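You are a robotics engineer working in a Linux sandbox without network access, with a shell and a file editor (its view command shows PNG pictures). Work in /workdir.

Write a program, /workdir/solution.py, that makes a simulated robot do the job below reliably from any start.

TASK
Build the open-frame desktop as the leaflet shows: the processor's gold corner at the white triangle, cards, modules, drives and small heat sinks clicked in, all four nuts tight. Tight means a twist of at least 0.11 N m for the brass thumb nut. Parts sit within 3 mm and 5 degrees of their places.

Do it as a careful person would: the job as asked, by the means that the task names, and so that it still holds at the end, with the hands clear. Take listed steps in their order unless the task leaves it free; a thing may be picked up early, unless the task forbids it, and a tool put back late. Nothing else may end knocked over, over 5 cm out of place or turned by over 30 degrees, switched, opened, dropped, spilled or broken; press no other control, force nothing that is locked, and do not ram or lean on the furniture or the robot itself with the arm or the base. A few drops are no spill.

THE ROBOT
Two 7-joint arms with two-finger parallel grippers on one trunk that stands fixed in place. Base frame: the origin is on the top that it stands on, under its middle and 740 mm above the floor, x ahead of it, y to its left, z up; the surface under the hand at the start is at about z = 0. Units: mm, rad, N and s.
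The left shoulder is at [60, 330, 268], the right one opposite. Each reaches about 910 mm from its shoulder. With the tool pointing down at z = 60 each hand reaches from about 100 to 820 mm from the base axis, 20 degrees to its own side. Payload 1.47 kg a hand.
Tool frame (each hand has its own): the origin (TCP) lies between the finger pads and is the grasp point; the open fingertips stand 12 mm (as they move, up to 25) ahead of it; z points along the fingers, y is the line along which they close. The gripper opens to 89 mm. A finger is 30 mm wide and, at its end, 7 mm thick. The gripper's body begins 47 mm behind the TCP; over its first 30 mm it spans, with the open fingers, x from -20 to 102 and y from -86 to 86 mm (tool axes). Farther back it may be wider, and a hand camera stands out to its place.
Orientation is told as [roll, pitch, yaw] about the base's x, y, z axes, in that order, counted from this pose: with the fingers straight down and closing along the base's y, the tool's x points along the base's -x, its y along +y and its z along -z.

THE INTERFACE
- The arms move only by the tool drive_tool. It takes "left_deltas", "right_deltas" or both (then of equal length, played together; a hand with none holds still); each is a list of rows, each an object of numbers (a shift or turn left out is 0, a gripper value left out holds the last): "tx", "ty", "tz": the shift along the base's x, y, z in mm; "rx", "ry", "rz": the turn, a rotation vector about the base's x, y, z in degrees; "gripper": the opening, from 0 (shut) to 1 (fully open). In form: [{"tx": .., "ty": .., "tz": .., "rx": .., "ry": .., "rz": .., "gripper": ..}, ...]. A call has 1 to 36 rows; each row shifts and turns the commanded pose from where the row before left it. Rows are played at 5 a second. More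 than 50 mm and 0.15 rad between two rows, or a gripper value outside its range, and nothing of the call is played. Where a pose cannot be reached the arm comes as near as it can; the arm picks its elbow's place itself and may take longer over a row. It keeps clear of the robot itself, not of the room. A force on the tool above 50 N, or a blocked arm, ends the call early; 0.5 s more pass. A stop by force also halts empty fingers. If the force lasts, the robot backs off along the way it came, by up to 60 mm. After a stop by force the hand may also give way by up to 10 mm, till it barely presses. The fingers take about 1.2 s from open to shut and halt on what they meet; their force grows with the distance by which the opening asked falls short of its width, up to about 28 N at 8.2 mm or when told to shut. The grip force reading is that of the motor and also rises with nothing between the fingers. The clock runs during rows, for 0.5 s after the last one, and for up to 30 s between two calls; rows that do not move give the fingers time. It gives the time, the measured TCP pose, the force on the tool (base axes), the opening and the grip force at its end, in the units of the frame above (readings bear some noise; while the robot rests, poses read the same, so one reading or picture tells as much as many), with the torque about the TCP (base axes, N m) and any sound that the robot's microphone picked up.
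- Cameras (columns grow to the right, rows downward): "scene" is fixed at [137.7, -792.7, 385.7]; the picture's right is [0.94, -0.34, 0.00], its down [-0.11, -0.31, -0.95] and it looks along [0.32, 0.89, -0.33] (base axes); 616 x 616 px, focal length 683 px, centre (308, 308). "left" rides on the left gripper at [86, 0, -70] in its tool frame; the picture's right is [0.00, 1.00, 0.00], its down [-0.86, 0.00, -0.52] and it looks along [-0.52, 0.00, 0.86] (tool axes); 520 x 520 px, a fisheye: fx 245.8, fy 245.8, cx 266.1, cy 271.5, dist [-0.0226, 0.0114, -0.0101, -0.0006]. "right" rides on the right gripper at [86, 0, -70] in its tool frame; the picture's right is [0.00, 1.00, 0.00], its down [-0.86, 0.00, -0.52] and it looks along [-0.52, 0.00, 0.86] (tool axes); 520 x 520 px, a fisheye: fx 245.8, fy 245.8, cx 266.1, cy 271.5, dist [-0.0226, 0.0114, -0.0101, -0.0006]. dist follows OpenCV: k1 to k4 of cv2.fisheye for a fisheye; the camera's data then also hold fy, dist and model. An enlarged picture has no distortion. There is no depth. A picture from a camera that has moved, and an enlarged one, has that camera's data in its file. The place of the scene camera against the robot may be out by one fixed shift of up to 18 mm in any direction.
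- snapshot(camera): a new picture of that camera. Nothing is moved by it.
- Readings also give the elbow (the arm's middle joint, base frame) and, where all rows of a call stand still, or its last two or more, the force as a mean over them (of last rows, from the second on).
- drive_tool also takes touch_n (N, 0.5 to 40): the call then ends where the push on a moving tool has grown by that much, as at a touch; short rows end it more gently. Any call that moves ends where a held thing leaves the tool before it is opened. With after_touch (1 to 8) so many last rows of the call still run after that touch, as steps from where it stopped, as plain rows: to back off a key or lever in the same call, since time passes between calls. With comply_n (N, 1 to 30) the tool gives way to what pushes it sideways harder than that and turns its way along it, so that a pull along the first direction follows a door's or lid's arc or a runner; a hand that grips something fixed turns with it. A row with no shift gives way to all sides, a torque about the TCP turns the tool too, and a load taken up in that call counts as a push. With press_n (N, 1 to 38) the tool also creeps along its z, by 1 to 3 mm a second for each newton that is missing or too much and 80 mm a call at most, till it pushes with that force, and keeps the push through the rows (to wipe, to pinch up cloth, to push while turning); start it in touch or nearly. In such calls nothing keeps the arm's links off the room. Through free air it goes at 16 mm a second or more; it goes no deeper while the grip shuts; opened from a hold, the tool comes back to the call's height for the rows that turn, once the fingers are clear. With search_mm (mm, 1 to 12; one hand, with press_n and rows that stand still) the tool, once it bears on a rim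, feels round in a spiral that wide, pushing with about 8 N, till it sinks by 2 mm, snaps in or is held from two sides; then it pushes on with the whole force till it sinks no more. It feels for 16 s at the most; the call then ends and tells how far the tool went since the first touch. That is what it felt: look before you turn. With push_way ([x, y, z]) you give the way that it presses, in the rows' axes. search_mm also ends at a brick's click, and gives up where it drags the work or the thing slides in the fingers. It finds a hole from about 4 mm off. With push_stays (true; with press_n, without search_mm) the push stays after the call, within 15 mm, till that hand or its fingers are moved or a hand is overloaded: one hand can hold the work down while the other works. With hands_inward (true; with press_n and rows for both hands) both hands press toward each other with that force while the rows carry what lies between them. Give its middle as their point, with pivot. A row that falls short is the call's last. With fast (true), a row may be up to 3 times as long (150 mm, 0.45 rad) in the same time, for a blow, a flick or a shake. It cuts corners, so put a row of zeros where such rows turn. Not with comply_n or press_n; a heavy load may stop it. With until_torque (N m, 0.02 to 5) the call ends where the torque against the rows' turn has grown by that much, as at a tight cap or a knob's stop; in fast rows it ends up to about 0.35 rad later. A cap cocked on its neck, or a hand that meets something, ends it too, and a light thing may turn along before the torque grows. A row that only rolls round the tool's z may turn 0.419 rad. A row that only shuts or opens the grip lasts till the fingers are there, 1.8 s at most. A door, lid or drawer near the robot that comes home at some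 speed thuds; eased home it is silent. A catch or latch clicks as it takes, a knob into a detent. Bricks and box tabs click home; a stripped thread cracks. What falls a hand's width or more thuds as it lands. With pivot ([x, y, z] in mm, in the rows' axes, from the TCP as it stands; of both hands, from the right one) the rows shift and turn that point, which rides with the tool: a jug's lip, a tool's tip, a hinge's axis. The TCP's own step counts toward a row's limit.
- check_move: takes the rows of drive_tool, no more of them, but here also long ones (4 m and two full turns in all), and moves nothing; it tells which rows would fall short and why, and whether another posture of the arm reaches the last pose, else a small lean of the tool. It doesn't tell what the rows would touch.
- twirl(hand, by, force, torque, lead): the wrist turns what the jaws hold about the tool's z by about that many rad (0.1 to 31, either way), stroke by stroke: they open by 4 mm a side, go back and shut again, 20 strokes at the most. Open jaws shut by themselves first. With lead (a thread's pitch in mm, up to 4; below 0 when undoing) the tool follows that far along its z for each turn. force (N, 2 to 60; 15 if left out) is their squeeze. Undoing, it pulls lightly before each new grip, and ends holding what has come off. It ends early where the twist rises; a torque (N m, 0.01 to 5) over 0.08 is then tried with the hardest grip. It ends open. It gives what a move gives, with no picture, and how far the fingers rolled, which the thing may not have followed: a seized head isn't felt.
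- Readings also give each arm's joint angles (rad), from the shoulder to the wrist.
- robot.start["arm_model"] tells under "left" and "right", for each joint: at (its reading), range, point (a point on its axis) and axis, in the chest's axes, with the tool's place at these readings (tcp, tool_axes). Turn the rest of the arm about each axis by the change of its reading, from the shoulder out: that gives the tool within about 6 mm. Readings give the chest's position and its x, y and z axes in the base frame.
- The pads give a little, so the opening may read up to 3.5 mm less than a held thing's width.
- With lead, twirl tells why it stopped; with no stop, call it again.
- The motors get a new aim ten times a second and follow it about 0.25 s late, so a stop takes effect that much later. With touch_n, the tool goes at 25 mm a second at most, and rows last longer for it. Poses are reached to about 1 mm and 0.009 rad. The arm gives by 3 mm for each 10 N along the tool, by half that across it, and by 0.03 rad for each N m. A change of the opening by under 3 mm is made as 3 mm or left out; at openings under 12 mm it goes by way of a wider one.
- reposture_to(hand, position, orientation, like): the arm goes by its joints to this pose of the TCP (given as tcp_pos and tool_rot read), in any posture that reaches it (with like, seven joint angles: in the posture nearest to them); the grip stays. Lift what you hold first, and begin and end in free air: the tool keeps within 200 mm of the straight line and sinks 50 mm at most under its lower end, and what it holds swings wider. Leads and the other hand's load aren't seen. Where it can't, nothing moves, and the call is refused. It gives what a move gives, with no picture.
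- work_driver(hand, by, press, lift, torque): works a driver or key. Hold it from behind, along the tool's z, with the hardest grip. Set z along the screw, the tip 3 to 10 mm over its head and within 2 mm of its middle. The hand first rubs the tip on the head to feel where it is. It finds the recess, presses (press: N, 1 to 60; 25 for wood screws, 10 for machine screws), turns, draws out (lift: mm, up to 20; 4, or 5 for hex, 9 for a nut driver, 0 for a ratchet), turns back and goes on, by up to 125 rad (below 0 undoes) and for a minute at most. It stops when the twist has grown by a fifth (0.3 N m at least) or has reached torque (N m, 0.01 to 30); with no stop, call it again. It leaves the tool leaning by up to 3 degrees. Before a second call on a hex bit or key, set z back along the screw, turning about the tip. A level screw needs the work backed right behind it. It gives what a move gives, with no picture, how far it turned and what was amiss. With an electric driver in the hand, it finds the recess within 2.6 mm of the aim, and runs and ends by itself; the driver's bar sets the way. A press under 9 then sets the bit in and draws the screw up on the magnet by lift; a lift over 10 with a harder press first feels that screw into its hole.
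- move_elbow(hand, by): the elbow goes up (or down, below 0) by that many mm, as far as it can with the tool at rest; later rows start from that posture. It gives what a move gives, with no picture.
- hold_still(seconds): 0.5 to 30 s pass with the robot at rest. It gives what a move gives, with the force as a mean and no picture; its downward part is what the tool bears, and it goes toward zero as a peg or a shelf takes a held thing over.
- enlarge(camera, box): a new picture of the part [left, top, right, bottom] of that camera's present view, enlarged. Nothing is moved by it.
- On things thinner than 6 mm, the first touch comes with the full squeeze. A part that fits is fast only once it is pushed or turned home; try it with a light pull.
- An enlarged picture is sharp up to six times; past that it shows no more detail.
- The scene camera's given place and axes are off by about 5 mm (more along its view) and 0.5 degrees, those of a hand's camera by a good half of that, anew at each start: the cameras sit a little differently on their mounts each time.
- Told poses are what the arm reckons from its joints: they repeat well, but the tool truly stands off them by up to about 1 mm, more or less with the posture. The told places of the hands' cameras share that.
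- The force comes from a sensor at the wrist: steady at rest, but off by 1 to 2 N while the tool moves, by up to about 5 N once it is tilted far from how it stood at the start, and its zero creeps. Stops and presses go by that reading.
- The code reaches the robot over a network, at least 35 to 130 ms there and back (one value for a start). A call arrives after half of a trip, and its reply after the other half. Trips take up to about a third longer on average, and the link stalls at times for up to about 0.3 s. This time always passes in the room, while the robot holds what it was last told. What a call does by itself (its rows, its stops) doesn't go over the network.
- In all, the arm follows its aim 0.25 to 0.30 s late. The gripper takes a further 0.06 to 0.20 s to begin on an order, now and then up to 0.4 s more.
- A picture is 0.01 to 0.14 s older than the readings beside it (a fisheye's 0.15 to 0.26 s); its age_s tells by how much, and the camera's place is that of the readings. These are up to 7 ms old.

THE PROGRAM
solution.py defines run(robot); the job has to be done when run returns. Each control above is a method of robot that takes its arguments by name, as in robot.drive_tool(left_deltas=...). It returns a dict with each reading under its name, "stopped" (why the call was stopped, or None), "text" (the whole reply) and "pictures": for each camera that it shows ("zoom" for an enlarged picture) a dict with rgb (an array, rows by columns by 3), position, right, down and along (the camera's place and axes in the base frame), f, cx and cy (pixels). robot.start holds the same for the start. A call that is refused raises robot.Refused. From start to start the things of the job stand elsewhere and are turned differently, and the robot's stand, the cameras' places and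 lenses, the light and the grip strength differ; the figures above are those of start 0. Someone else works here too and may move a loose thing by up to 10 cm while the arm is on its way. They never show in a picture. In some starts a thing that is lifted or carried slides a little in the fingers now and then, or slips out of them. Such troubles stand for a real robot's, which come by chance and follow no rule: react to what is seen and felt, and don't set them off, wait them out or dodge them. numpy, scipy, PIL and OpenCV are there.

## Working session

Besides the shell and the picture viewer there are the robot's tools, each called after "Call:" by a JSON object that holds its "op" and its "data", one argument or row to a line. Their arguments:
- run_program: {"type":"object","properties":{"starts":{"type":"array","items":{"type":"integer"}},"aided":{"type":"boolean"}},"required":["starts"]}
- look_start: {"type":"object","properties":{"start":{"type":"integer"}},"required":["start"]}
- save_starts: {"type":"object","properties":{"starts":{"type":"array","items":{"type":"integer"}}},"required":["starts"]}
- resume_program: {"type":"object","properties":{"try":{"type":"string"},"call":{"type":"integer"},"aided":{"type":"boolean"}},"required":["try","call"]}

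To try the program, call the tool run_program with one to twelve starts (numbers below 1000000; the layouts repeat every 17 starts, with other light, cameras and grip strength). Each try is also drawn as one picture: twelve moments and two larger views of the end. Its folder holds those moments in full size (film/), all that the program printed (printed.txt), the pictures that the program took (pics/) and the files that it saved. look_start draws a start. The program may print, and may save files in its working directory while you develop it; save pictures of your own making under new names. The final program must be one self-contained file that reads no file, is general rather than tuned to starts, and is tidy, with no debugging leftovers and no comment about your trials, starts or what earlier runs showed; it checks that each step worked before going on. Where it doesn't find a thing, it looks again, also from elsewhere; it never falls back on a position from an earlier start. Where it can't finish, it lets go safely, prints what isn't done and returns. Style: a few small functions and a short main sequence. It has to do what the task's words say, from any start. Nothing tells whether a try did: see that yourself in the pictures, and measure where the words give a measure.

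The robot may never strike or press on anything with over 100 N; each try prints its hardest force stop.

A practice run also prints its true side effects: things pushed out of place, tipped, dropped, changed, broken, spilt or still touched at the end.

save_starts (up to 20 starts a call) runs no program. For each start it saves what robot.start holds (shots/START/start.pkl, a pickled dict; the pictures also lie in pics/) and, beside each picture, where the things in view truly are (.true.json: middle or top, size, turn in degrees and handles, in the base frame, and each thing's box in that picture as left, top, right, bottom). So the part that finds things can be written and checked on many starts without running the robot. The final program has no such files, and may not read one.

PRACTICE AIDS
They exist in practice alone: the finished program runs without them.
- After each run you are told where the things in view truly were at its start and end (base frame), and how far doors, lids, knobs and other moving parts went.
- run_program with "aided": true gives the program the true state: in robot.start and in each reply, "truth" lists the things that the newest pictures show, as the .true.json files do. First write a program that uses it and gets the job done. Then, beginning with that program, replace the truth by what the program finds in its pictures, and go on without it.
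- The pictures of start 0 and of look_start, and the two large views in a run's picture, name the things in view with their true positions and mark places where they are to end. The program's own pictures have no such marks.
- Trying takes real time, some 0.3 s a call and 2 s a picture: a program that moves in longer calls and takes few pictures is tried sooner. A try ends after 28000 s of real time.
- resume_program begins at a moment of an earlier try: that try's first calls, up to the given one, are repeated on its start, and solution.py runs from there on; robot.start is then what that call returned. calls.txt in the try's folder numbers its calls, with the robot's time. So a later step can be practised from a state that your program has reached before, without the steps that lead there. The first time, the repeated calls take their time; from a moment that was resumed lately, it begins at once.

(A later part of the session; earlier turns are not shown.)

```bash
cd /workdir; cat src/e_robot.py src/f_models.py
```

```text
POSTURES = [(0, 0), (0.6, 0), (-0.6, 0), (0, 1.5), (0, -1.5), (1.1, 0), (-1.1, 0)]  # elbow swivel, wrist twist
PARKED = np.array([0, -0.8, 0, 1.7, 0, 1.65, 0])
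NO_BOXES = Boxes.of([])


def strain(joints):
    """How awkward postures are."""
    return (np.abs(joints[..., 2]) + np.abs(joints[..., 4]) + np.abs(joints[..., 6]) / 2) / 4 + 0.15 / np.abs(joints[..., 5])


class Arm(Kinematics):
    """One arm: its readings, its hand camera and its moves."""

    def __init__(self, robot, side):
        super().__init__(robot.start, side)
        self.robot, self.side = robot, side
        self.other, self.held, self.held_gap, self.clicks = None, None, 0.0, 0
        self.read(robot.start)
        self.aim = self.place
        self.mount = np.eye(4)  # the camera's true pose in its told one
        self.tint = tint_of(robot.start["pictures"][side]["rgb"][:345])
        self.first_view = self.view_of(robot.start["pictures"][side])

    def read(self, reply):
        self.joints, self.gap = np.array(reply[self.side + "_joint angles"]), reply[self.side + "_finger_gap"]
        turn = Rotation.from_euler("xyz", reply[self.side + "_tool_rot"]).as_rotvec()
        self.place = pose(reply[self.side + "_tcp_pos"], turn) @ TOOL_DOWN
        self.force = np.array(reply[self.side + "_contact_force"])

    def call(self, control, **arguments):
        try:
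            reply = getattr(self.robot, control)(**arguments)
        except self.robot.Refused as refusal:
            raise Refusal(f"{control} was refused: {refusal}") from None
        starts = {arm: arm.place for arm in (self, self.other)}
        self.read(reply)
        self.other.read(reply)
        self.clicks += "snap" in reply.get("heard", "")
        if reply["stopped"] or control == "twirl" or "press_n" in arguments:
            self.aim = self.place
        for arm, start in starts.items():
            if arm.held and arm.gap < arm.held_gap / 2:
                part = arm.lose()
                part.trail = (start - arm.place)[:3, 3] * [1, 1, 0]
                raise Trouble(f"the {part.name} slipped out of the fingers")
        return reply

    def lose(self):
        """Takes note that the held part now lies somewhere below the hand."""
        part, self.held = self.held, None
        part.put(raised(part.place, -part.outline()[:, 2].min()))
        part.strayed = True
        return part

    def hand(self):
        """The hand and what it holds, in the tool's axes."""
        return hand_boxes(self.gap) + (self.held.body.at(self.held.local) if self.held else NO_BOXES)

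    def boxes(self, joints):
        return self.link_boxes(joints) + hand_boxes(self.gap).at(self.tool(joints))

    def room_for(self, joints, hand, scene):
        """The clearance of the arm, and of a hand on it, from the scene and from the arm itself."""
        links, hand = self.link_boxes(joints), hand.at(self.tool(joints))
        upper, fore = links[:5], links[10:]
        return np.minimum.reduce([links[2:].clearance(scene) - 8, hand.clearance(scene),
                                  (hand + fore).clearance(upper) - 8, hand.clearance(links[5:10]) - 8])

    def postures(self, stops, hand, scene, margin):
        """For each of many ways, a posture at its first stop from which the tool gets to the others; and whether there is one."""
        joints, found = np.zeros((len(stops[0]), 7)), np.zeros(len(stops[0]), bool)
        for swivel, twist in POSTURES:
            left = np.flatnonzero(~found)
            for k, tools in enumerate(stops):
                if len(left) and k == 0:
                    bent, reached = self.solve(tools[left], self.guess(tools[left], swivel, twist), swivel)
                    joints[left] = bent
                elif len(left):
                    bent, reached = self.solve(tools[left], joints[left], rounds=8)
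                if len(left):
                    left = left[reached][self.room_for(bent[reached], NO_BOXES if k else hand, scene) >= (0 if k else margin)]
            found[left] = True
        return joints, found

    def route(self, goal, scene):
        """Postures by way of which the arm gets to the goal without touching anything."""
        hand, ends = self.hand(), np.array([self.joints, goal])
        margin = min(20, self.room_for(ends, hand, scene).min() - 1.5)

        def free(a, b):
            steps = np.linspace(a, b, 2 + int(np.abs(b - a).max() / 0.04))
            return self.room_for(steps, hand, scene).min() >= margin

        def detours(end, spread):
            shifts = np.array([(0, 0, 0), (0, 0, 50), (0, 0, 110), (0, 0, 190)] * 3, float)
            shifts[4:] += RNG.normal(0, spread, (8, 3))
            vias, reached = self.solve(pose(shifts) @ self.tool(end), end, rounds=10)
            return [end] + [via for via in vias[1:][reached[1:]] if free(end, via)]

        if free(*ends):
            return [goal]
        for spread in (40, 80, 120, 120):
            pairs = itertools.product(detours(ends[0], spread), detours(ends[1], spread))
            for a, b in sorted(pairs, key=lambda vias: np.abs(np.diff([ends[0], *vias, goal], axis=0)).sum())[1:50]:
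                if free(a, b):
                    return [via for via in (a, b) if np.abs(via - ends).max(1).min() > 1e-6] + [goal]
        raise Trouble(f"there is no free way for the {self.side} arm")

    def travel(self, goal, scene):
        if np.abs(goal - self.joints).max() > 0.04:
            for joints in self.route(goal, scene):
                self.swing(joints)

    def swing(self, goal, splits=3):
        """Goes straight by the joints: in stages, where the tool would stray far or the robot refuses the whole way."""
        tools = self.tool(np.linspace(self.joints, goal, 13))
        path, chord = tools[:, :3, 3], np.linspace(*tools[[0, -1], :3, 3], 13)
        reply = None
        if not splits or np.linalg.norm(path - chord, axis=1).max() < 120 and path[:, 2].min() > chord[:, 2].min() - 35:
            turn = Rotation.from_matrix((tools[-1] @ inv(TOOL_DOWN))[:3, :3]).as_euler("xyz")
            with contextlib.suppress(Refusal) if splits else contextlib.nullcontext():
                reply = self.call("reposture_to", hand=self.side, position=path[-1].tolist(), orientation=turn.tolist(), like=goal.tolist())
        if reply is None:
            self.swing((self.joints + goal) / 2, splits - 1)
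            self.swing(goal, splits - 1)
        elif reply["stopped"]:
            raise Trouble(reply["stopped"])
        else:
            self.aim = tools[-1]

    def drive(self, rows, **options):
        return self.call("drive_tool", **{self.side + "_deltas": rows}, **options)

    def slide(self, goal, speed=150, **options):
        """Takes the tool along a straight line. Tells whether it got there."""
        step = step_between(self.aim, goal)
        count = int(np.clip(np.ceil(max(np.linalg.norm(step[:3]) * 5 / speed, np.linalg.norm(step[3:]) / 0.12)), 1, 36))
        row = dict(zip(("tx", "ty", "tz", "rx", "ry", "rz"), (np.r_[step[:3], step[3:] / DEG] / count).tolist()))
        self.aim = goal
        return not self.drive([row] * count, **options)["stopped"]

    def lower(self, depth, speed=12):
        """Lowers the hand till it touches something. Tells whether it did."""
        return not self.slide(raised(self.aim, -depth), speed, touch_n=4)

    def press(self, force):
        """Pushes straight down in small steps, till something clicks, gives way or bears the force; then eases off."""
        clicks, start, idle = self.clicks, self.place, self.force
        for _ in range(18):
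            push, drift = self.force - idle, step_between(start, self.place)[:3]
            if self.clicks > clicks or push[2] > force - 1.5 or drift[2] < -3:
                break
            step = np.r_[np.clip(0.1 * push[:2] - 0.7 * drift[:2], -1, 1), -min(2 + push[2] / 4, 4, 0.4 * (force - push[2]))]
            self.slide(pose(step) @ self.aim)
        self.slide(self.place, speed=30)

    def rock(self, point, turn):
        """Pushes down while the tool turns about a point: to one side, to the other and back."""
        rows = [dict(zip(("rx", "ry", "rz"), (way * turn / DEG / 4).tolist())) for way in np.repeat((0, 1, -1, -1, 1), 4)]
        self.drive(rows, press_n=12, push_way=[0, 0, -1], pivot=(point - self.place[:3, 3]).tolist())

    def open_to(self, gap):
        self.drive([{"gripper": float(np.clip(gap / OPEN, 0, 1))}])

    def view_of(self, picture):
        return View(picture, self.mount, self.tint, [(hand_shape(round(self.gap)), self.place)])

    def look_at(self, points, widest=170):
        """An enlarged picture that holds the points."""
        self.call("hold_still", seconds=0.5)
        pixels = pixels_of(self.first_view.lens, placed(inv(self.place @ CAMERA_IN_TOOL @ self.mount), points)).clip(60, 460)
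        middle, half = (pixels.max(0) + pixels.min(0)) / 2, np.clip(np.ptp(pixels, axis=0).max() / 2, 42, widest)
        box = np.r_[middle - half, middle + half].clip(20, 500)
        return self.view_of(self.robot.enlarge(camera=self.side, box=box.tolist())["pictures"]["zoom"])

    def viewpoint(self, target, distance, scene, unlike=(), heading=None):
        """A posture from which the camera sees the target from above, if possible from a new side."""
        count = 160
        lean, bearing = 40 * DEG * RNG.random(count), 2 * np.pi * RNG.random(count)
        sights = pose(turn=lean[:, None] * np.c_[np.cos(bearing), np.sin(bearing), np.zeros(count)])
        yaw = 2 * np.pi * RNG.random(count) if heading is None else heading + RNG.normal(0, 0.2, count)
        cameras = pose(target) @ sights @ backed(downward(np.zeros(3), yaw), distance) @ pose(turn=np.pi / 2 * Z)
        tools = cameras @ pose(turn=-16 * DEG * X) @ inv(CAMERA_IN_TOOL)
        joints, found = self.postures([tools], self.hand(), scene, 20)
        ray = Boxes.of([(0, 0, 0, 0, 60, distance - 130, 12)]).at(cameras)
        found &= np.minimum(ray.clearance(scene), ray.clearance(self.link_boxes(joints)) - 15) > 0
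        cost = 2 * lean + 0.3 * np.abs(joints - self.joints).max(1) + np.abs(joints[:, 2]) / 2
        for view in unlike:
            cost += 4 * np.maximum(0, 0.55 - np.arccos(unit(target - view.camera[:3, 3]) @ cameras[:, :3, 2].T * 0.9999))
        if not found.any():
            raise Trouble(f"the {self.side} camera has no view of {np.round(target)}")
        return joints[np.argmin(np.where(found, cost, np.inf))]
# ---------------------------------------------------------------- the things of the job
# The frame's x points to the drive bays and its y to the ports. A part's origin is the middle of what goes into its seat.

#<FRAME
BOARD = 20
SOCKET = np.array([-3, 25])
STUDS = list(itertools.product((-25, 25), repeat=2))
# Colour, middle, size and height above the board.
SLOTS = {"memory 1": ("black", -66, 25, 7, 138.5, 7), "memory 2": ("black", 60, 25, 7, 138.5, 7),
         "graphics": ("blue", -118, 35, 7.1, 89.6, 10), "network": ("white", -162, 35, 7.1, 39.6, 10),
         "power": ("white", 56, -88, 15.6, 56.6, 10), "flash": ("black", -78, -88, 6.8, 25.5, 6.5),
         "coin": ("black", -142, -88, 8.7, 25.5, 10), "chipset": ("grey", -4, -88, 27.8, 27.8, 2.5),
         "regulator": ("grey", -3, 80, 49.8, 9.8, 2.3)}
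BAYS = {"orange": (131, -30), "teal": (131, 15), "purple": (131, 60)}
FRAME = ([box("white", -175, 175, -130, 130, 0, 10), block("green", -48, 0, 244, 244, BOARD - 1.6, BOARD),
          block("black", *SOCKET, 43, 43, BOARD, BOARD + 3.8), block("gold", *SOCKET, 32.1, 32.1, BOARD, BOARD + 4),
          box("black", 92, 170, -46, 76, 10, 12), box("steel", -168, -104, 103, 111, BOARD, BOARD + 11.5)]
         + [block(colour, x, y, x_size, y_size, BOARD, BOARD + top) for colour, x, y, x_size, y_size, top in SLOTS.values()]
         + [block("black", x, y, 76.5, 16, 12, 38.4) for x, y in BAYS.values()]
         + [box("steel", x0, x1, 104, 124, BOARD, BOARD + top) for x0, x1, top in
            ((-78, -61, 28), (-56, -40, 16), (-34, -4, 12), (2, 20, 30), (27, 42, 16))]
         + [block("black", x, y, size, size, BOARD, BOARD + 0.5) for x, y, size in
            ((-134, 60, 8), (-134, 30, 10), (-110, -85, 14), (-42, -65, 8), (-42, -105, 10))])
FRAME_BODY = bounds(FRAME) + Boxes.of([(x, x, y, y, BOARD, 78, 2.5) for x, y in SOCKET + STUDS]
                                      + [(-110, -90, -60, 95, BOARD, BOARD + 8), (-40, 40, -60, -30, BOARD, BOARD + 8)])
#>
#<LEAFLET
LEAFLET = [prism("white", [(0, 0), (262, 150), (0, 150)], -212, 212, 1)]
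LEAFLET_BODY = Boxes.of([(0, 80, -215, 215, -40, 302, 6)]).at(pose(turn=np.arctan2(150, 262) * Y))
#>
#<PARTS_RACK
DRIVE_HOLDERS = {"orange": (132, 40, 8), "teal": (132, 85, 8), "purple": (132, -5, 8)}
MEMORY_HOLDERS = {"memory 2": (44, 0, 8), "memory 1": (0, 0, 8)}
PARTS_RACK = ([box("grey", -58, 179, -29, 109, 0, 8), block("grey", 0, 0, 22, 22, 8, 18), block("grey", 55, 70, 15.6, 56.6, 8, 18),
               block("grey", 10, 75, 13, 23, 8, 28), block("grey", -35, 74, 8.7, 25.5, 8, 18)]
              + [block("grey", x, y, 76.5, 16, 8, 30) for x, y, _ in DRIVE_HOLDERS.values()])
#>
#<CARD_RACK
CARD_RACK = ([box("grey", -119, 68, -83.5, 83.5, 0, 8), block("grey", -54.4, -10, 7, 89.6, 8, 17.5),
              block("grey", -101.4, -11.4, 7, 39.6, 8, 17.5), block("grey", -101, 53, 12, 11, 8, 18),
              block("grey", -101.4, -38, 8, 8, 8, 45)] + [block("grey", x, -63, 3, 8, 8, 45) for x in (-57, -37)]
             + [block("grey", x, 0, 7, 138.5, 8, 14) for x in (0, 44)]
             + [block("grey", x, y, 13, 8, 8, 35) for x in (0, 44) for y in (-62, 62)])
#>
#<PROCESSOR
PROCESSOR = [block("green", 0, 0, P(37.5), P(37.5), 0, P(1.6)), block("grey", 0, 0, P(31.2), P(31.2), 1.6, 4.9),
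             prism("gold", [(P(-14.4), P(-14.4)), (0, P(-14.4)), (P(-14.4), 0)], 4.9, 5)]
#>
#<CHIPSET_SINK
CHIPSET_SINK = ([block("black", 0, 0, 34, 34, 0, 2), block("brass", 0, 0, 34, 34, 2, 13.9)]
                + [block("gold", x, y, 3, 3, 13.9, 14) for x, y in itertools.product(np.linspace(-15.5, 15.5, 7), repeat=2)])
#>
#<REGULATOR_SINK
REGULATOR_SINK = ([block("black", 0, 0, 56, 16, 0, P(5.3))]
                  + [block("black", x, y, 3, 3, 5, 22) for x in np.linspace(-26.5, 26.5, 11) for y in (-6.5, 0, 6.5)])
#>
#<COOLER
PINS = [*itertools.product(np.linspace(-28.5, 28.5, 13), np.linspace(-17.5, 17.5, 8)),
        *itertools.product(np.linspace(-17.5, 17.5, 8), (-28.5, -23, 23, 28.5))]
COOLER = ([block("grey", 0, 0, 60, 60, 0, 5), block("steel", 0, 0, 60, 38, 5, 25.9), block("steel", 0, 0, 38, 60, 5, 25.9)]
          + [block("white", x, y, 2.9, 2.9, 25.9, 26) for x, y in PINS] + [rod("black", x, y, 2.3, 5, 5.1) for x, y in STUDS])
#>
#<FAN
FAN = ([block("dark", 0, 0, 60, 60, 0, 15), rod("steel", 0, 0, 28.5, 15, 15.05), rod("white", 0, 0, 12.3, 15, 15.1)]
       + [rod("black", x, y, 2.3, 15, 15.1) for x, y in STUDS])
#>
#<NUT
NUT = [rod("ochre", 0, 0, P(4.5), 0, 3), rod("ochre", 0, 0, P(8.6), P(3), 11), rod("any", 0, 0, P(2.1), 11, 11.1)]
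#>
#<MEMORY
MEMORY = [block("black", 0, 0, 1.4, 133, 0, 8), block("red", 0, 0, P(6.5), P(132), 8, P(36))]
#>
#<POWER
POWER = ([block("white", 0, 0, P(10), P(51), 0, P(12)), block("yellow", 0, 0, 1.6, P(51.8), 12, P(41.8))]
         + [block("dark", 0, y * 17, P(12.6), P(10.5), P(28.3), P(39.5)) for y in (-1, 0, 1)]
         + [rod("any", y * 17, P(20), P(3.8), -6.5, 6.5, 0) for y in (-1, 0, 1)])
#>
#<FLASH
FLASH = [block("black", 0, 0, 1.4, 20, 0, 8), block("blue", 0, 0, P(6.2), P(22.8), 8, P(44))]
#>
#<COIN
COIN = [rod("grey", 0, 10, 10, -1.6, 1.6, 0)]
#>
#<NETWORK
BRACKET = [box("steel", -2.7, 15.2, 82, 83, 10, 72), box("steel", -2.7, 15.2, 83, 92.5, 71, 72)]
NETWORK = BRACKET + [block("gold", 0, 0, 1.7, 32, 1.2, 5.4), block("green", 0, 0, 1.6, 33.8, 0, 10),
                     box("green", -0.8, 0.8, -30, 82, 10, 62), box("black", 0.8, 9.8, 0, 24, 24, 48),
                     box("grey", 0.8, 14, 60.5, 82, 18, 34), box("grey", 0.8, 14, 60.5, 82, 40, 56)]
GRAPHICS = BRACKET + [block("gold", 0, 0, 1.7, 82, 1.2, 5.4), block("black", 0, 0, 1.6, 83.8, 0, 10),
                      box("black", -0.8, 0.8, -66, 82, 10, 62), box("dark", 0.8, 14.6, -62, 70, 12.3, 59.7),
                      box("grey", 0.8, 8, -62, 70, 59.7, 60), rod("steel", 2, 36, 22.3, 14.6, 14.7, 0),
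                      rod("dark", 2, 36, 9.8, 14.6, 14.8, 0)]
#>
#<DRIVE
DRIVE_CAP = [(89.5, 34.3), (104.5, 34.3), (106, 32.9), (106, -32.9), (104.5, -34.3), (89.5, -34.3)]


def drive(colour):
    return [block("dark", 0, 0, 70, 9.6, 0, 91), block("white", 0, 0, 59, 9.8, 31, 67), block(colour, 0, 0, 59, 9.8, 67, 82),
            prism(colour, DRIVE_CAP, -5.8, 5.8, 1)]
#>
```

```bash
cd /workdir; cat src/g_parts.py src/h_bench.py
```

```text
class Thing:
    """Something on the table. It may rest on, or be held by, a base that it moves with."""

    def __init__(self, name, solids, body=None):
        self.name, self.shape, self.body = name, Shape(solids), bounds(solids) if body is None else body
        self.base = self.local = None
        self.strayed = False  # it may have tumbled
        self.trail = np.zeros(3)  # back along the move in which it was lost

    def put(self, place, base=None):
        self.base, self.local = base, place if base is None else inv(base.place) @ place

    @property
    def place(self):
        return self.local if self.base is None else self.base.place @ self.local

    @property
    def sight(self):
        return self.shape, self.place

    @property
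    def middle(self):
        return placed(self.place, self.shape.middle)

    def outline(self, margin=0.0):
        """The corners of a box round the thing."""
        return placed(self.place, np.array(list(itertools.product(*zip(self.shape.low - margin, self.shape.high + margin)))))


UPRIGHT = np.eye(4)
ON_EITHER_FACE = [pose(turn=side * np.pi / 2 * Y) for side in (1, -1)]
ON_A_FACE = ON_EITHER_FACE[:1]
ON_ITS_SIDE = [pose(turn=np.pi / 2 * X)]
TUMBLED = [UPRIGHT] + ON_EITHER_FACE + [pose(turn=quarters * np.pi / 2 * X) for quarters in (1, 2, 3)]
SLACK = 4.0  # how far each open finger stands off what it is to grip


@dataclass
class Grips:
    """Ways to hold a part: the tool's poses in the part's axes, the widths between the fingers, and how poor each is."""
    tools: np.ndarray
    widths: np.ndarray
    costs: np.ndarray

    def __getitem__(self, which):
        return Grips(self.tools[which], self.widths[which], self.costs[which])

    def clearance(self, place, scene, slack=SLACK, spare=0.0):
        gaps = np.zeros(len(self.widths))
        for width in np.unique(self.widths):
            same = self.widths == width
            gaps[same] = hand_boxes(width + 2 * spare, slack).at(place @ self.tools[same]).clearance(scene, 5)
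        return gaps


def grips_on(pinch, middle):
    """The tool's pose, the width and the cost of many grips on two opposite faces."""
    axis, low, high = pinch[0], np.array(pinch[1::2]), np.array(pinch[2::2])
    (closing, u, v), size, centre = np.roll(np.eye(3), -axis, 0), high - low, (low + high) / 2
    shares, overhang = np.linspace(-0.5, 0.5, 21), max(0, abs(centre - middle)[axis] - 40)
    face = (shares[:, None, None] * u + shares[:, None] * v).reshape(-1, 3) * size
    for angle, offset in itertools.product(np.arange(0, 360, 15) * DEG, np.arange(-7, 8) * (8 if size @ (u + v) > 45 else 4)):
        z = np.cos(angle) * u + np.sin(angle) * v
        x = np.cross(closing, z)
        under = face[np.abs(face @ x - offset) < 15]
        for depth in (3, 6, 8, 11, 15, 22, 30) if len(under) > 40 else ():
            tip = (under @ z).min() + depth
            touched = under[under @ z < tip]
            spread = np.sqrt(touched.var(0).sum()) + 0.1
            lever = np.linalg.norm(np.cross(centre + touched.mean(0) - middle, closing))
            cost = (8 + lever) / (6 * spread) + 2 / depth + abs(touched.mean(0) @ x - offset) / 15
            if cost < 3.6:
                for side in (1, -1):
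                    origin = centre + offset * x + (tip - fingertip(size[axis])) * z
                    yield pose_of_axes(origin, side * x, side * closing, z), size[axis], cost + overhang / 8


class Part(Thing):
    """A thing to be built in.

    seat is its place on the frame, where it fits in so many turns about the upright and goes in by depth.
    pinches are boxes whose opposite faces the fingers may grip: the axis across them, then x0, x1, y0, y1, z0, z1.
    It may be lying in those rests, or be at home: on that rack, at that place.
    """
    most_lean = 50 * DEG  # of the hand that sets it in
    roll = 0.0  # by which that hand then turns
    spins = np.eye(4)[None]  # the turns of a round part about its axis

    def __init__(self, name, solids, seat, turns, depth, pinches, lying=(), home=None, clicks=True):
        super().__init__(name, solids)
        self.equals = (turns_about(Z, turns)[:, None] @ self.spins).reshape(-1, 4, 4)
        self.seats = pose(seat) @ self.equals
        self.depth, self.pinches, self.lying, self.home, self.clicks = depth, pinches, list(lying), home, clicks
        self.stretch = 0.003 + 0.5 / self.shape.radius
        self.done = False

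    @property
    def entered(self):
        """The height above its seat under which the part is surely past the rim."""
        return max(1.5, self.depth / 3)

    @property
    def holder(self):
        return self.home[0].place @ pose(self.home[1])

    @cached_property
    def lookalikes(self):
        """The turns about its middle after which the part fills the same room, but is not the same."""
        size, middle, turns = self.shape.high - self.shape.low, self.shape.middle, [np.eye(4)]
        for turn in pose(turn=Rotation.create_group("O").as_rotvec()):
            same = any(np.allclose(turn[:3, :3], (known @ equal)[:3, :3], atol=0.01) for known in turns for equal in self.equals)
            if np.allclose(np.abs(turned(turn, size)), size, atol=1) and not same:
                turns.append(turn)
        return [pose(middle) @ turn @ pose(-middle) for turn in turns[1:]]

    @cached_property
    def grips(self):
        found = []
        for pinch in self.pinches:
            grips = Grips(*map(np.array, zip(*grips_on(pinch, self.shape.skin[0].mean(0)))))
            grips = grips[grips.clearance(np.eye(4), self.body, spare=0.6) > 0.2]
            is_round = self.spins[-1, pinch[0], pinch[0]] < 0.99
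            found += [(spin @ grips.tools, grips.widths, grips.costs) for spin in self.spins[:6 if is_round else 1]]
        return Grips(*map(np.concatenate, zip(*found)))

    def marked(self, place, view):
        """The place, turned so that the part's mark lies on the one in the view."""
        return place


class Processor(Part):
    def marked(self, place, view):
        places = place @ turns_about(Z, 4)
        spots = view.pixels(placed(places, ring((-9.8, -9.8, 5), 1.8)))
        gold = likeness(view.colours(spots), list(COLOURS).index("gold")).mean(1) * (placed(inv(place), view.camera[:3, 3])[2] > 20)
        return places[np.argmax(gold + [0.1, 0, 0, 0])]


class Nut(Part):
    most_lean, roll, entered, spins = 5 * DEG, np.pi, 7.0, turns_about(Z, 12)


class Coin(Part):
    spins = pose(10 * Z) @ turns_about(X, 12) @ pose(-10 * Z)


class Rack(Thing):
    """A rack, which is known by the coloured parts that stand in it."""

    def __init__(self, name, solids, stock):
        super().__init__(name, solids)
        stock = [solid for solids, holder in stock for solid in moved(solids, pose(holder))]
        self.stock, self.stocked = Shape(stock), Shape(solids + stock)


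def slot(name, height=BOARD + 4):
    return (*SLOTS[name][1:3], height)


def across(axes, x, y, z0, z1):
    return [("xyz".index(axis), -x, x, -y, y, z0, z1) for axis in axes]


BRACKET_PINCHES = [(2, -2.7, 15.2, 76, 83, 10, 72), (2, -2.7, 15.2, 83, 92.5, 71, 72), (1, -2.7, 15.2, 82, 92.5, 62, 72)]


def leaflet_steps(parts_rack, card_rack):
    """The parts, step by step as the leaflet has them."""
    return [
        [Processor("processor", PROCESSOR, (*SOCKET, BOARD + 5), 1, 4,
                   across("xy", 15.3, 15.3, 1.6, 4.9) + across("xy", 18.75, 18.75, 0, 1.6) + across("z", 15.3, 15.3, 0, 4.9),
                   home=(parts_rack, (0, 0, 18)), clicks=False)],
        [Part("chipset heat sink", CHIPSET_SINK, slot("chipset", BOARD + 2), 4, 3, across("xyz", 17, 17, 0, 14)),
         Part("regulator heat sink", REGULATOR_SINK, slot("regulator", BOARD + 2), 2, 3, across("xyz", 28, 8, 0, 22), ON_ITS_SIDE)],
        [Part("processor cooler", COOLER, (*SOCKET, BOARD + 10), 2, 50, across("xyz", 30, 30, 0, 26), clicks=False)],
        [Part("cooler fan", FAN, (*SOCKET, BOARD + 36), 4, 24, across("xyz", 30, 30, 0, 15), clicks=False)],
        [Nut("thumb nut", NUT, (*(SOCKET + stud), BOARD + 51), 1, 9, across("x", 8.8, 8.8, 3, 11) + across("z", 7, 7, 0, 11),
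             clicks=False) for stud in STUDS],
        [Part("memory stick", MEMORY, slot(name), 2, 3, [(0, -3.3, 3.3, -66, 66, 8, 36), (2, -0.7, 0.7, -66, 66, 0, 36)],
              ON_A_FACE, (card_rack, holder)) for name, holder in MEMORY_HOLDERS.items()],
        [Part("power module", POWER, slot("power"), 2, 6,
              [(0, -6.5, 6.5, -22, 22, 16, 39.5), (1, -0.8, 0.8, -26, 26, 12, 42), (1, -5, 5, -25.5, 25.5, 0, 12),
               (2, -5, 5, -26, 26, 0, 42)], ON_A_FACE, (parts_rack, (55, 70, 8))),
         Part("flash module", FLASH, slot("flash"), 2, 3.5, across("xy", 3.1, 11.4, 8, 44) + across("z", 3.1, 10, 0, 44), ON_A_FACE, (parts_rack, (10, 75, 8))),
         Coin("coin cell", COIN, slot("coin"), 2, 6, across("x", 1.6, 7, 3, 17) + across("y", 1.6, 10, 7, 13),
              ON_A_FACE, (parts_rack, (-35, 74, 8)))],
        [Part("network card", NETWORK, slot("network"), 1, 6,
              [(0, -0.8, 0.8, -30, 60, 10, 62), (0, -0.8, 9.8, 0, 24, 24, 48), (1, 0.8, 9.8, 0, 24, 24, 48),
               (2, 0.8, 9.8, 0, 24, 24, 48), (2, -0.8, 0.8, 20, 80, 10, 62), (2, -0.8, 0.8, -15, 15, 0, 62),
               (1, -0.8, 0.8, -17, 17, 0, 10), (2, 0.8, 14, 60.5, 82, 18, 56), (1, 0.8, 14, 60.5, 83, 18, 56),
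               *BRACKET_PINCHES], ON_EITHER_FACE, (card_rack, (-101.3, -11.2, 8))),
         Part("graphics card", GRAPHICS, slot("graphics"), 1, 6,
              [(0, -0.8, 14.6, -62, 70, 12, 60), (2, -0.8, 0.8, -40, 40, 0, 62), (2, 0.8, 14.6, -62, 70, 12.3, 60),
               (2, -0.8, 0.8, 44, 80, 10, 62), *BRACKET_PINCHES], ON_EITHER_FACE, (card_rack, (-54.3, -10, 8)))],
        [Part(colour + " disk drive", drive(colour), (*BAYS[colour], 18), 2, 20.5,
              [(1, -35, 35, -5.8, 5.8, 60, 106), (0, -34.8, 34.8, -5, 5, 20, 106)], ON_ITS_SIDE, (parts_rack, holder))
         for colour, holder in DRIVE_HOLDERS.items()]]
# ---------------------------------------------------------------- the bench

class Bench:
    """The two arms, the room and the things in it."""

    def __init__(self, robot):
        self.arms = left, right = Arm(robot, "left"), Arm(robot, "right")
        left.other, right.other = right, left
        self.frame, self.leaflet = Thing("frame", FRAME, FRAME_BODY), Thing("leaflet", LEAFLET, LEAFLET_BODY)
        self.racks = (Rack("parts rack", PARTS_RACK, [(drive(colour), holder) for colour, holder in DRIVE_HOLDERS.items()]),
                      Rack("card rack", CARD_RACK, [(MEMORY, holder) for holder in MEMORY_HOLDERS.values()]))
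        self.steps = leaflet_steps(*self.racks)
        self.parts = [part for step in self.steps for part in step]
        self.set_walls(680, table_edge([left.first_view], 1, 420) - 8)
        self.unknown = Boxes.of([(150, 900, -900, 900, 0, 115), (500, 900, -300, 500, 0, 270), (-200, 150, -900, 900, 0, 60)])

    def set_walls(self, back, left):
        self.back, self.left = back, left
        self.room = Boxes.of(TRUNK + [(-400, 1000, -900, 900, -200, 0), (back, 1000, -900, 900, 0, 1200),
                                      (-400, 1000, left, 1000, 0, 1200), (-400, 130, left - 25, left, 260, 1200)])
        self.walls = Shape([box("grey", back, 1200, -1200, 1200, -1, 800), box("grey", -1200, 1200, left, 1200, -1, 800),
                            box("grey", -1200, -40, -1200, 1200, -1, 0), rod("grey", 0, 0, 52, 0, 150)]
                           + [rod("white", *arm.foot[:2], 66, 0, 150) for arm in self.arms]), np.eye(4)

    def found(self, *without):
        things = self.frame, self.leaflet, *self.racks, *self.parts
        return [thing for thing in things if thing.local is not None and thing not in without]

    def sights(self, *without):
        return [thing.sight for thing in self.found(*without)]

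    def bodies(self, *without):
        return sum((thing.body.at(thing.place) for thing in self.found(*without)), self.room)

    def scene(self, arm, *without, parked=False):
        """All that the arm must keep clear of, with the other arm where it is or parked."""
        return self.bodies(arm.held, *without) + self.unknown + arm.other.boxes(PARKED if parked else arm.other.joints)

    def park(self, arm):
        arm.travel(PARKED, self.scene(arm))

    def go(self, arm, joints):
        """Takes an arm to a posture, with the other one out of the way."""
        self.park(arm.other)
        arm.travel(joints, self.scene(arm))

    def look(self, points, distance, unlike=(), heading=None, arms=None):
        """A view of the points, by the nearest arm that can get one."""
        target = points.mean(0)
        for arm in arms or sorted(self.arms, key=lambda arm: np.linalg.norm(arm.foot - target)):
            with contextlib.suppress(Trouble):
                self.go(arm, arm.viewpoint(target, distance, self.scene(arm, parked=True), unlike, heading))
                return arm.look_at(points)
        raise Trouble(f"no camera gets a view of {np.round(target)}")
```

```bash
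cd /workdir; cat src/i_find.py
```

```text
# ---------------------------------------------------------------- finding things

WHOLE_TABLE = np.array([330, 110]), 600
SURE = 0.24  # the quality of a fit from which on a thing counts as seen


def sweep(bench):
    """Views of the whole table."""
    views = []
    for y, x in itertools.product(np.linspace(bench.left - 110, -330, 5), (130, 320, 510)):
        with contextlib.suppress(Trouble):
            views.append(bench.look(ring((x, y, 0), 175), 400))
    return views


def views_round(bench, targets, distance):
    """A view of each set of points, each from another side."""
    views = []
    for points in targets:
        views.append(bench.look(points, distance, views))
    return views


def search(bench, thing, views, around, radius):
    """The most likely place of a thing near around, and its quality."""
    if isinstance(thing, Rack):
        known, middle = bench.sights(thing, *bench.parts) + [bench.walls], thing.stock.middle
        return best_of(fit(thing.stocked, place @ pose(middle, turn * Z) @ pose(-middle), showing(views, placed(place, middle)),
                           np.array([3, 3, 0.3, 0.003, 0.003, 0.04]), known, finest=0.35) for turn in (0, np.pi)
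                       for place, _ in Hunt(thing.stock, views, around, radius + 60, known).finds(UPRIGHT, floors=(8, 8))[:3])
    if not isinstance(thing, Part):
        known, spin = ([bench.frame.sight], 0.25) if thing is bench.leaflet else ([], np.pi)
        return best_of(Hunt(thing.shape, views, around, radius, known).finds(UPRIGHT, spin=spin)[0] for _ in range(2))
    return (search_strayed if thing.strayed else search_part)(bench, thing, views, around, radius)


def search_part(bench, part, views, around, radius):
    """Tries the places where a part should be, and then the ways in which it may stand or lie near around."""
    solid, finds = bench.bodies(part, *bench.parts), []
    hunt = Hunt(part.shape, views, around, radius, bench.sights(part, *bench.racks) + [bench.walls], [rack.sight for rack in bench.racks],
                credit=lambda places: np.clip(1.8 + part.body.at(places).clearance(solid, 0) / 5, 0.2, 1))

    def tried(place, spread):
        return fit(part.shape, place, showing(views, placed(place, part.shape.middle)), np.array(spread), hunt.others)

    if part.local is not None and radius < 50:
        finds.append(tried(part.place, [2, 2, 1, 0.03, 0.03, 0.04]))
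    if part.home and np.linalg.norm(part.holder[:2, 3] - around[:2]) < 1.5 * radius:
        finds.append(refit(tried, part.holder, [1.2, 1.2, 0.4, 0.005, 0.005, 0.01], [1.2, 1.2, 0.4, 0.08, 0.08, 0.02]))
        if finds[-1][1] > SURE:
            return finds[-1]
    on_rack = part.home is not None
    finds.append(hunt.finds(UPRIGHT, 0.15 * on_rack, (0, 9 * on_rack), np.pi if on_rack else np.pi / len(part.seats))[0])
    finds += [hunt.finds(rest, 0.3 * on_rack, (0, 9 * on_rack))[0] for rest in part.lying]
    return best_of(finds)


def search_strayed(bench, part, views, around, radius):
    """Looks for a part that has fallen, in any position and on top of anything."""
    under = bench.sights(part)
    hunt = Hunt(part.shape, views, around, radius, [bench.walls], under, relief_of(under, around, radius + 2 * part.shape.radius))
    floors = -min(part.shape.radius / 3, 20), 6
    finds = [hunt.finds(rest, lean, floors, count=3)[0] for rest in TUMBLED for lean in (0.3, 1.6)]
    finds.append(hunt.fitted(part.place, [5, 5, 5, 0.1, 0.1, 0.1]))
    best = best_of(finds)[0]
    return best_of(finds + [hunt.fitted(best @ turn, [2, 2, 2, 0.04, 0.04, 0.04]) for turn in part.lookalikes])


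def locate(bench, thing):
    """Finds a thing from close by: where it was last seen, else round there, else anywhere on the table."""
    last, best, count = thing.middle, ((thing.place, 0.0), []), 2 + thing.strayed
    for attempt, reach in enumerate((130, 200, 600, 600) if thing.strayed else (0, 150, 600, 600)):
        with contextlib.suppress(Trouble):
            if reach > 300:
                thing.strayed |= attempt == 3
                thing.put(search(bench, thing, sweep(bench), *WHOLE_TABLE)[0])
            elif reach:
                views = views_round(bench, [ring(spot, 170) for spot in np.linspace(last, last + thing.trail, count)], 400)
                thing.put(search(bench, thing, views, last + thing.trail / 2, reach + np.abs(thing.trail).max() / 2)[0])
            views = views_round(bench, [thing.outline(14)] * count, max(260, 190 + thing.shape.radius))
            best = max(best, (search(bench, thing, views, thing.middle, 22), views), key=lambda found: found[0][1])
        (place, quality), views = best
        if quality > SURE - 0.025 * attempt:
            thing.put(place)
            thing.trail = np.zeros(3)
            return views
    thing.put(place)
    raise Trouble(f"the {thing.name} was not found")


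def calibrate(bench, arm):
    """Finds how the arm's camera sits on its mount, from views of the frame with the hand turned four ways."""
    frame = bench.frame
    middle = placed(frame.place, np.array([-45.0, 0, BOARD]))
    bearing = np.arctan2(*(middle - arm.foot)[1::-1])
    views = []
    for heading in (50, 135, 225, 310):
        with contextlib.suppress(Trouble):
            views.append(bench.look(ring(middle, 135), 280, heading=bearing + heading * DEG, arms=[arm]))
    if len(views) < 2:
        return 0.0
    place, quality = fit(frame.shape, frame.place, views, np.array([5, 5, 0.5, 0.002, 0.002, 0.02]),
                         mount_spread=np.array([3, 3, 3, 0.005, 0.005, 0.005]))
    if quality > 0.2:
        frame.put(place)
    else:
        arm.mount[:] = np.eye(4)
    return quality


def find_parts(bench, views):
    """Finds the parts, big ones first. Doubtful ones are looked for again among the rest."""
    doubtful = {part: (None, -1) for part in sorted(bench.parts, key=lambda part: -part.shape.radius)}
    for needed in (0.32, 0.3, 0.25, -1):
        for part in list(doubtful):
            part.strayed = needed < 0
            doubtful[part] = best_of([doubtful[part], search(bench, part, views, *WHOLE_TABLE)])
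            if doubtful[part][1] > needed:
                part.put(doubtful.pop(part)[0])


def survey(bench):
    """Calibrates the cameras, and finds the walls and every thing."""
    views = [arm.first_view for arm in bench.arms]
    bench.frame.put(search(bench, bench.frame, views, np.array([330, 130]), 200)[0])
    for arm in bench.arms:
        if calibrate(bench, arm) < 0.2:
            locate(bench, bench.frame)
            calibrate(bench, arm)
    leaflet = search(bench, bench.leaflet, views, np.array([620, 100]), 200)
    bench.leaflet.put(leaflet[0])
    bench.unknown = bench.unknown[[0, 2]]
    views = sweep(bench)
    bench.leaflet.put(best_of([leaflet, search(bench, bench.leaflet, views, bench.leaflet.middle, 120)])[0])
    bench.set_walls(table_edge(views, 0, bench.leaflet.place[0, 3] + 120), table_edge(views, 1, bench.left - 40) + 6)
    for rack in bench.racks:
        rack.put(search(bench, rack, views, *WHOLE_TABLE)[0])
        views += locate(bench, rack)
    find_parts(bench, views)
    bench.unknown = Boxes.of([(195, 400, -40, 200, 0, 60)]).at(bench.racks[0].place)
```

```bash
cd /workdir; cat src/j_plan.py
```

```text
# ---------------------------------------------------------------- choosing grips

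APPROACH = 65.0  # how far short of a grip the hand stops to look
LIFT = 60.0
HOVER = 40.0  # how far above its seat's mouth a part stops
HANDOVER = 3.0  # the cost of passing a part to the other hand


def kinds_of(tools, costs):
    """The usable grips from the cheapest on, the cheapest one of each way of turning the hand, and each grip's way."""
    order = np.argsort(costs)[:np.isfinite(costs).sum()]
    _, firsts, kinds = np.unique(tools[order, :3, :3].round(2) + 0, axis=0, return_index=True, return_inverse=True)
    return order, order[firsts], kinds.ravel()


def usable(bench, arm, part, grips, place, stops_of, most_lean, roll=0.0):
    """The cost of each grip with the part at a place, infinite where the arm cannot use it, and the postures to arrive in."""
    scene, tools = bench.scene(arm, part, parked=True), place @ grips.tools
    lean = np.arccos(np.clip(-tools[:, 2, 2], -1, 1))
    upright, gaps, joints = (lean < most_lean) & np.isfinite(grips.costs), np.zeros(len(tools)), np.zeros((len(tools), 7))
    gaps[upright] = grips[upright].clearance(place, scene)
    costs = np.where(gaps > 0.8, grips.costs + 1.5 / np.maximum(gaps, 0.8) + 3 * (lean / most_lean) ** 1.5, np.inf)
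    order, firsts, kinds = kinds_of(tools, costs)
    if len(order):
        postures, found = arm.postures(stops_of(tools[firsts]), hand_boxes(30), scene, 5)
        halfway = postures + roll / 2 * arm.rolling
        costs[order] += np.where(found, strain(halfway) + roll * halfway[:, 6] ** 2, np.inf)[kinds]
        joints[order] = postures[kinds]
    return Grips(grips.tools, grips.widths, costs), joints


def at_pick(bench, arm, part, grips):
    return usable(bench, arm, part, grips, part.place, lambda tools: [backed(tools, APPROACH), tools, raised(tools, LIFT)], 80 * DEG)


def at_seat(bench, arm, part, grips):
    """The cost of setting the part in with each grip, the best of its seats for that, and the postures to arrive in."""
    def stops(tools):
        return [raised(tools, part.depth + HOVER), tools, backed(tools, APPROACH)]

    options = [usable(bench, arm, part, grips, bench.frame.place @ seat, stops, part.most_lean, part.roll) for seat in part.seats]
    costs, joints = np.array([option.costs for option, _ in options]), np.array([joints for _, joints in options])
    costs += np.linalg.norm(placed(part.equals[:, None] @ grips.tools, 15 * Z)[..., :2], axis=-1) / 30
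    best = costs.argmin(0)
    return costs.min(0), part.seats[best], joints[best, np.arange(len(best))]


def handed_on(part, grips):
    """The part's grips with the cost of taking it over from one of the given grips, and from which."""
    firsts = kinds_of(grips.tools, grips.costs)[1]
    givers = firsts[np.argsort(grips.costs[firsts] + RNG.random(len(firsts)))[:30]]
    costs = np.full((len(givers), len(part.grips.costs)), np.inf)
    for row, giver in zip(costs, givers):
        apart = part.grips.tools[:, :3, 2] @ grips.tools[giver, :3, 2] < 0.3
        gaps = part.grips[apart].clearance(np.eye(4), hand_boxes(grips.widths[giver], SLACK).at(grips.tools[giver]))
        row[apart] = np.where(gaps > 2, grips.costs[giver] + HANDOVER + 4 / np.maximum(gaps, 2), np.inf)
    return Grips(part.grips.tools, part.grips.widths, part.grips.costs + costs.min(0)), givers[costs.argmin(0)]


def choose(bench, part, options):
    """From pairs of an arm and its possible grips: the best arm, and the grips by which the part goes from hand to hand."""
    best, least = None, np.inf
    stages = [(arm, [grips], []) for arm, grips in options]
    for first, layers, links in stages:
        if np.isfinite(layers[-1].costs).any():
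            costs = at_seat(bench, first.other if len(links) % 2 else first, part, layers[-1])[0]
            if costs.min() < least:
                chain = [np.argmin(costs + 0.1 * RNG.random(len(costs)))]
                for link in links[::-1]:
                    chain.insert(0, link[chain[0]])
                best, least = (first, [layer[[k]] for layer, k in zip(layers, chain)]), costs.min()
            if len(links) < 2 and layers[-1].costs.min() + HANDOVER + 2 < least:
                takers, link = handed_on(part, layers[-1])
                stages.append((first, layers + [takers], links + [link]))
    if best is None:
        raise Trouble(f"no grip gets the {part.name} into its place")
    return best


def meeting(bench, giver, part, grip):
    """Postures of both arms in which the giver shows the part, and the other hand stands ready for the grip."""
    taker, count = giver.other, 3000
    places = pose(RNG.uniform((220, -150, 130), (450, 200, 320), (count, 3)), Rotation.random(count, RNG).as_rotvec())
    gives, takes = places @ inv(part.local), places @ grip.tools[0]
    natural = sum(tools[:, :3, 2] @ unit(np.array([100, -arm.foot[1], -400])) for arm, tools in ((giver, gives), (taker, takes)))
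    chosen = np.argsort(-natural)[:120]
    gives, takes, scene = gives[chosen], takes[chosen], bench.scene(giver, parked=True)
    give_joints, given = giver.postures([gives, backed(gives, APPROACH)], giver.hand(), scene, 20)
    take_joints, taken = taker.postures([backed(takes, APPROACH), takes], hand_boxes(grip.widths[0], SLACK),
                                        bench.scene(taker, part, parked=True), 20)
    closed = taker.solve(takes, take_joints, rounds=8)[0]
    room = np.minimum(giver.boxes(give_joints).clearance(taker.link_boxes(closed)),
                      giver.link_boxes(give_joints).clearance(taker.boxes(closed)))
    costs = np.where(given & taken & (room > 15), strain(give_joints) + strain(take_joints) + places[chosen, 2, 3] / 200, np.inf)
    if np.isinf(costs.min()):
        raise Trouble(f"the hands cannot meet at the {part.name}")
    return give_joints[costs.argmin()], take_joints[costs.argmin()]
```

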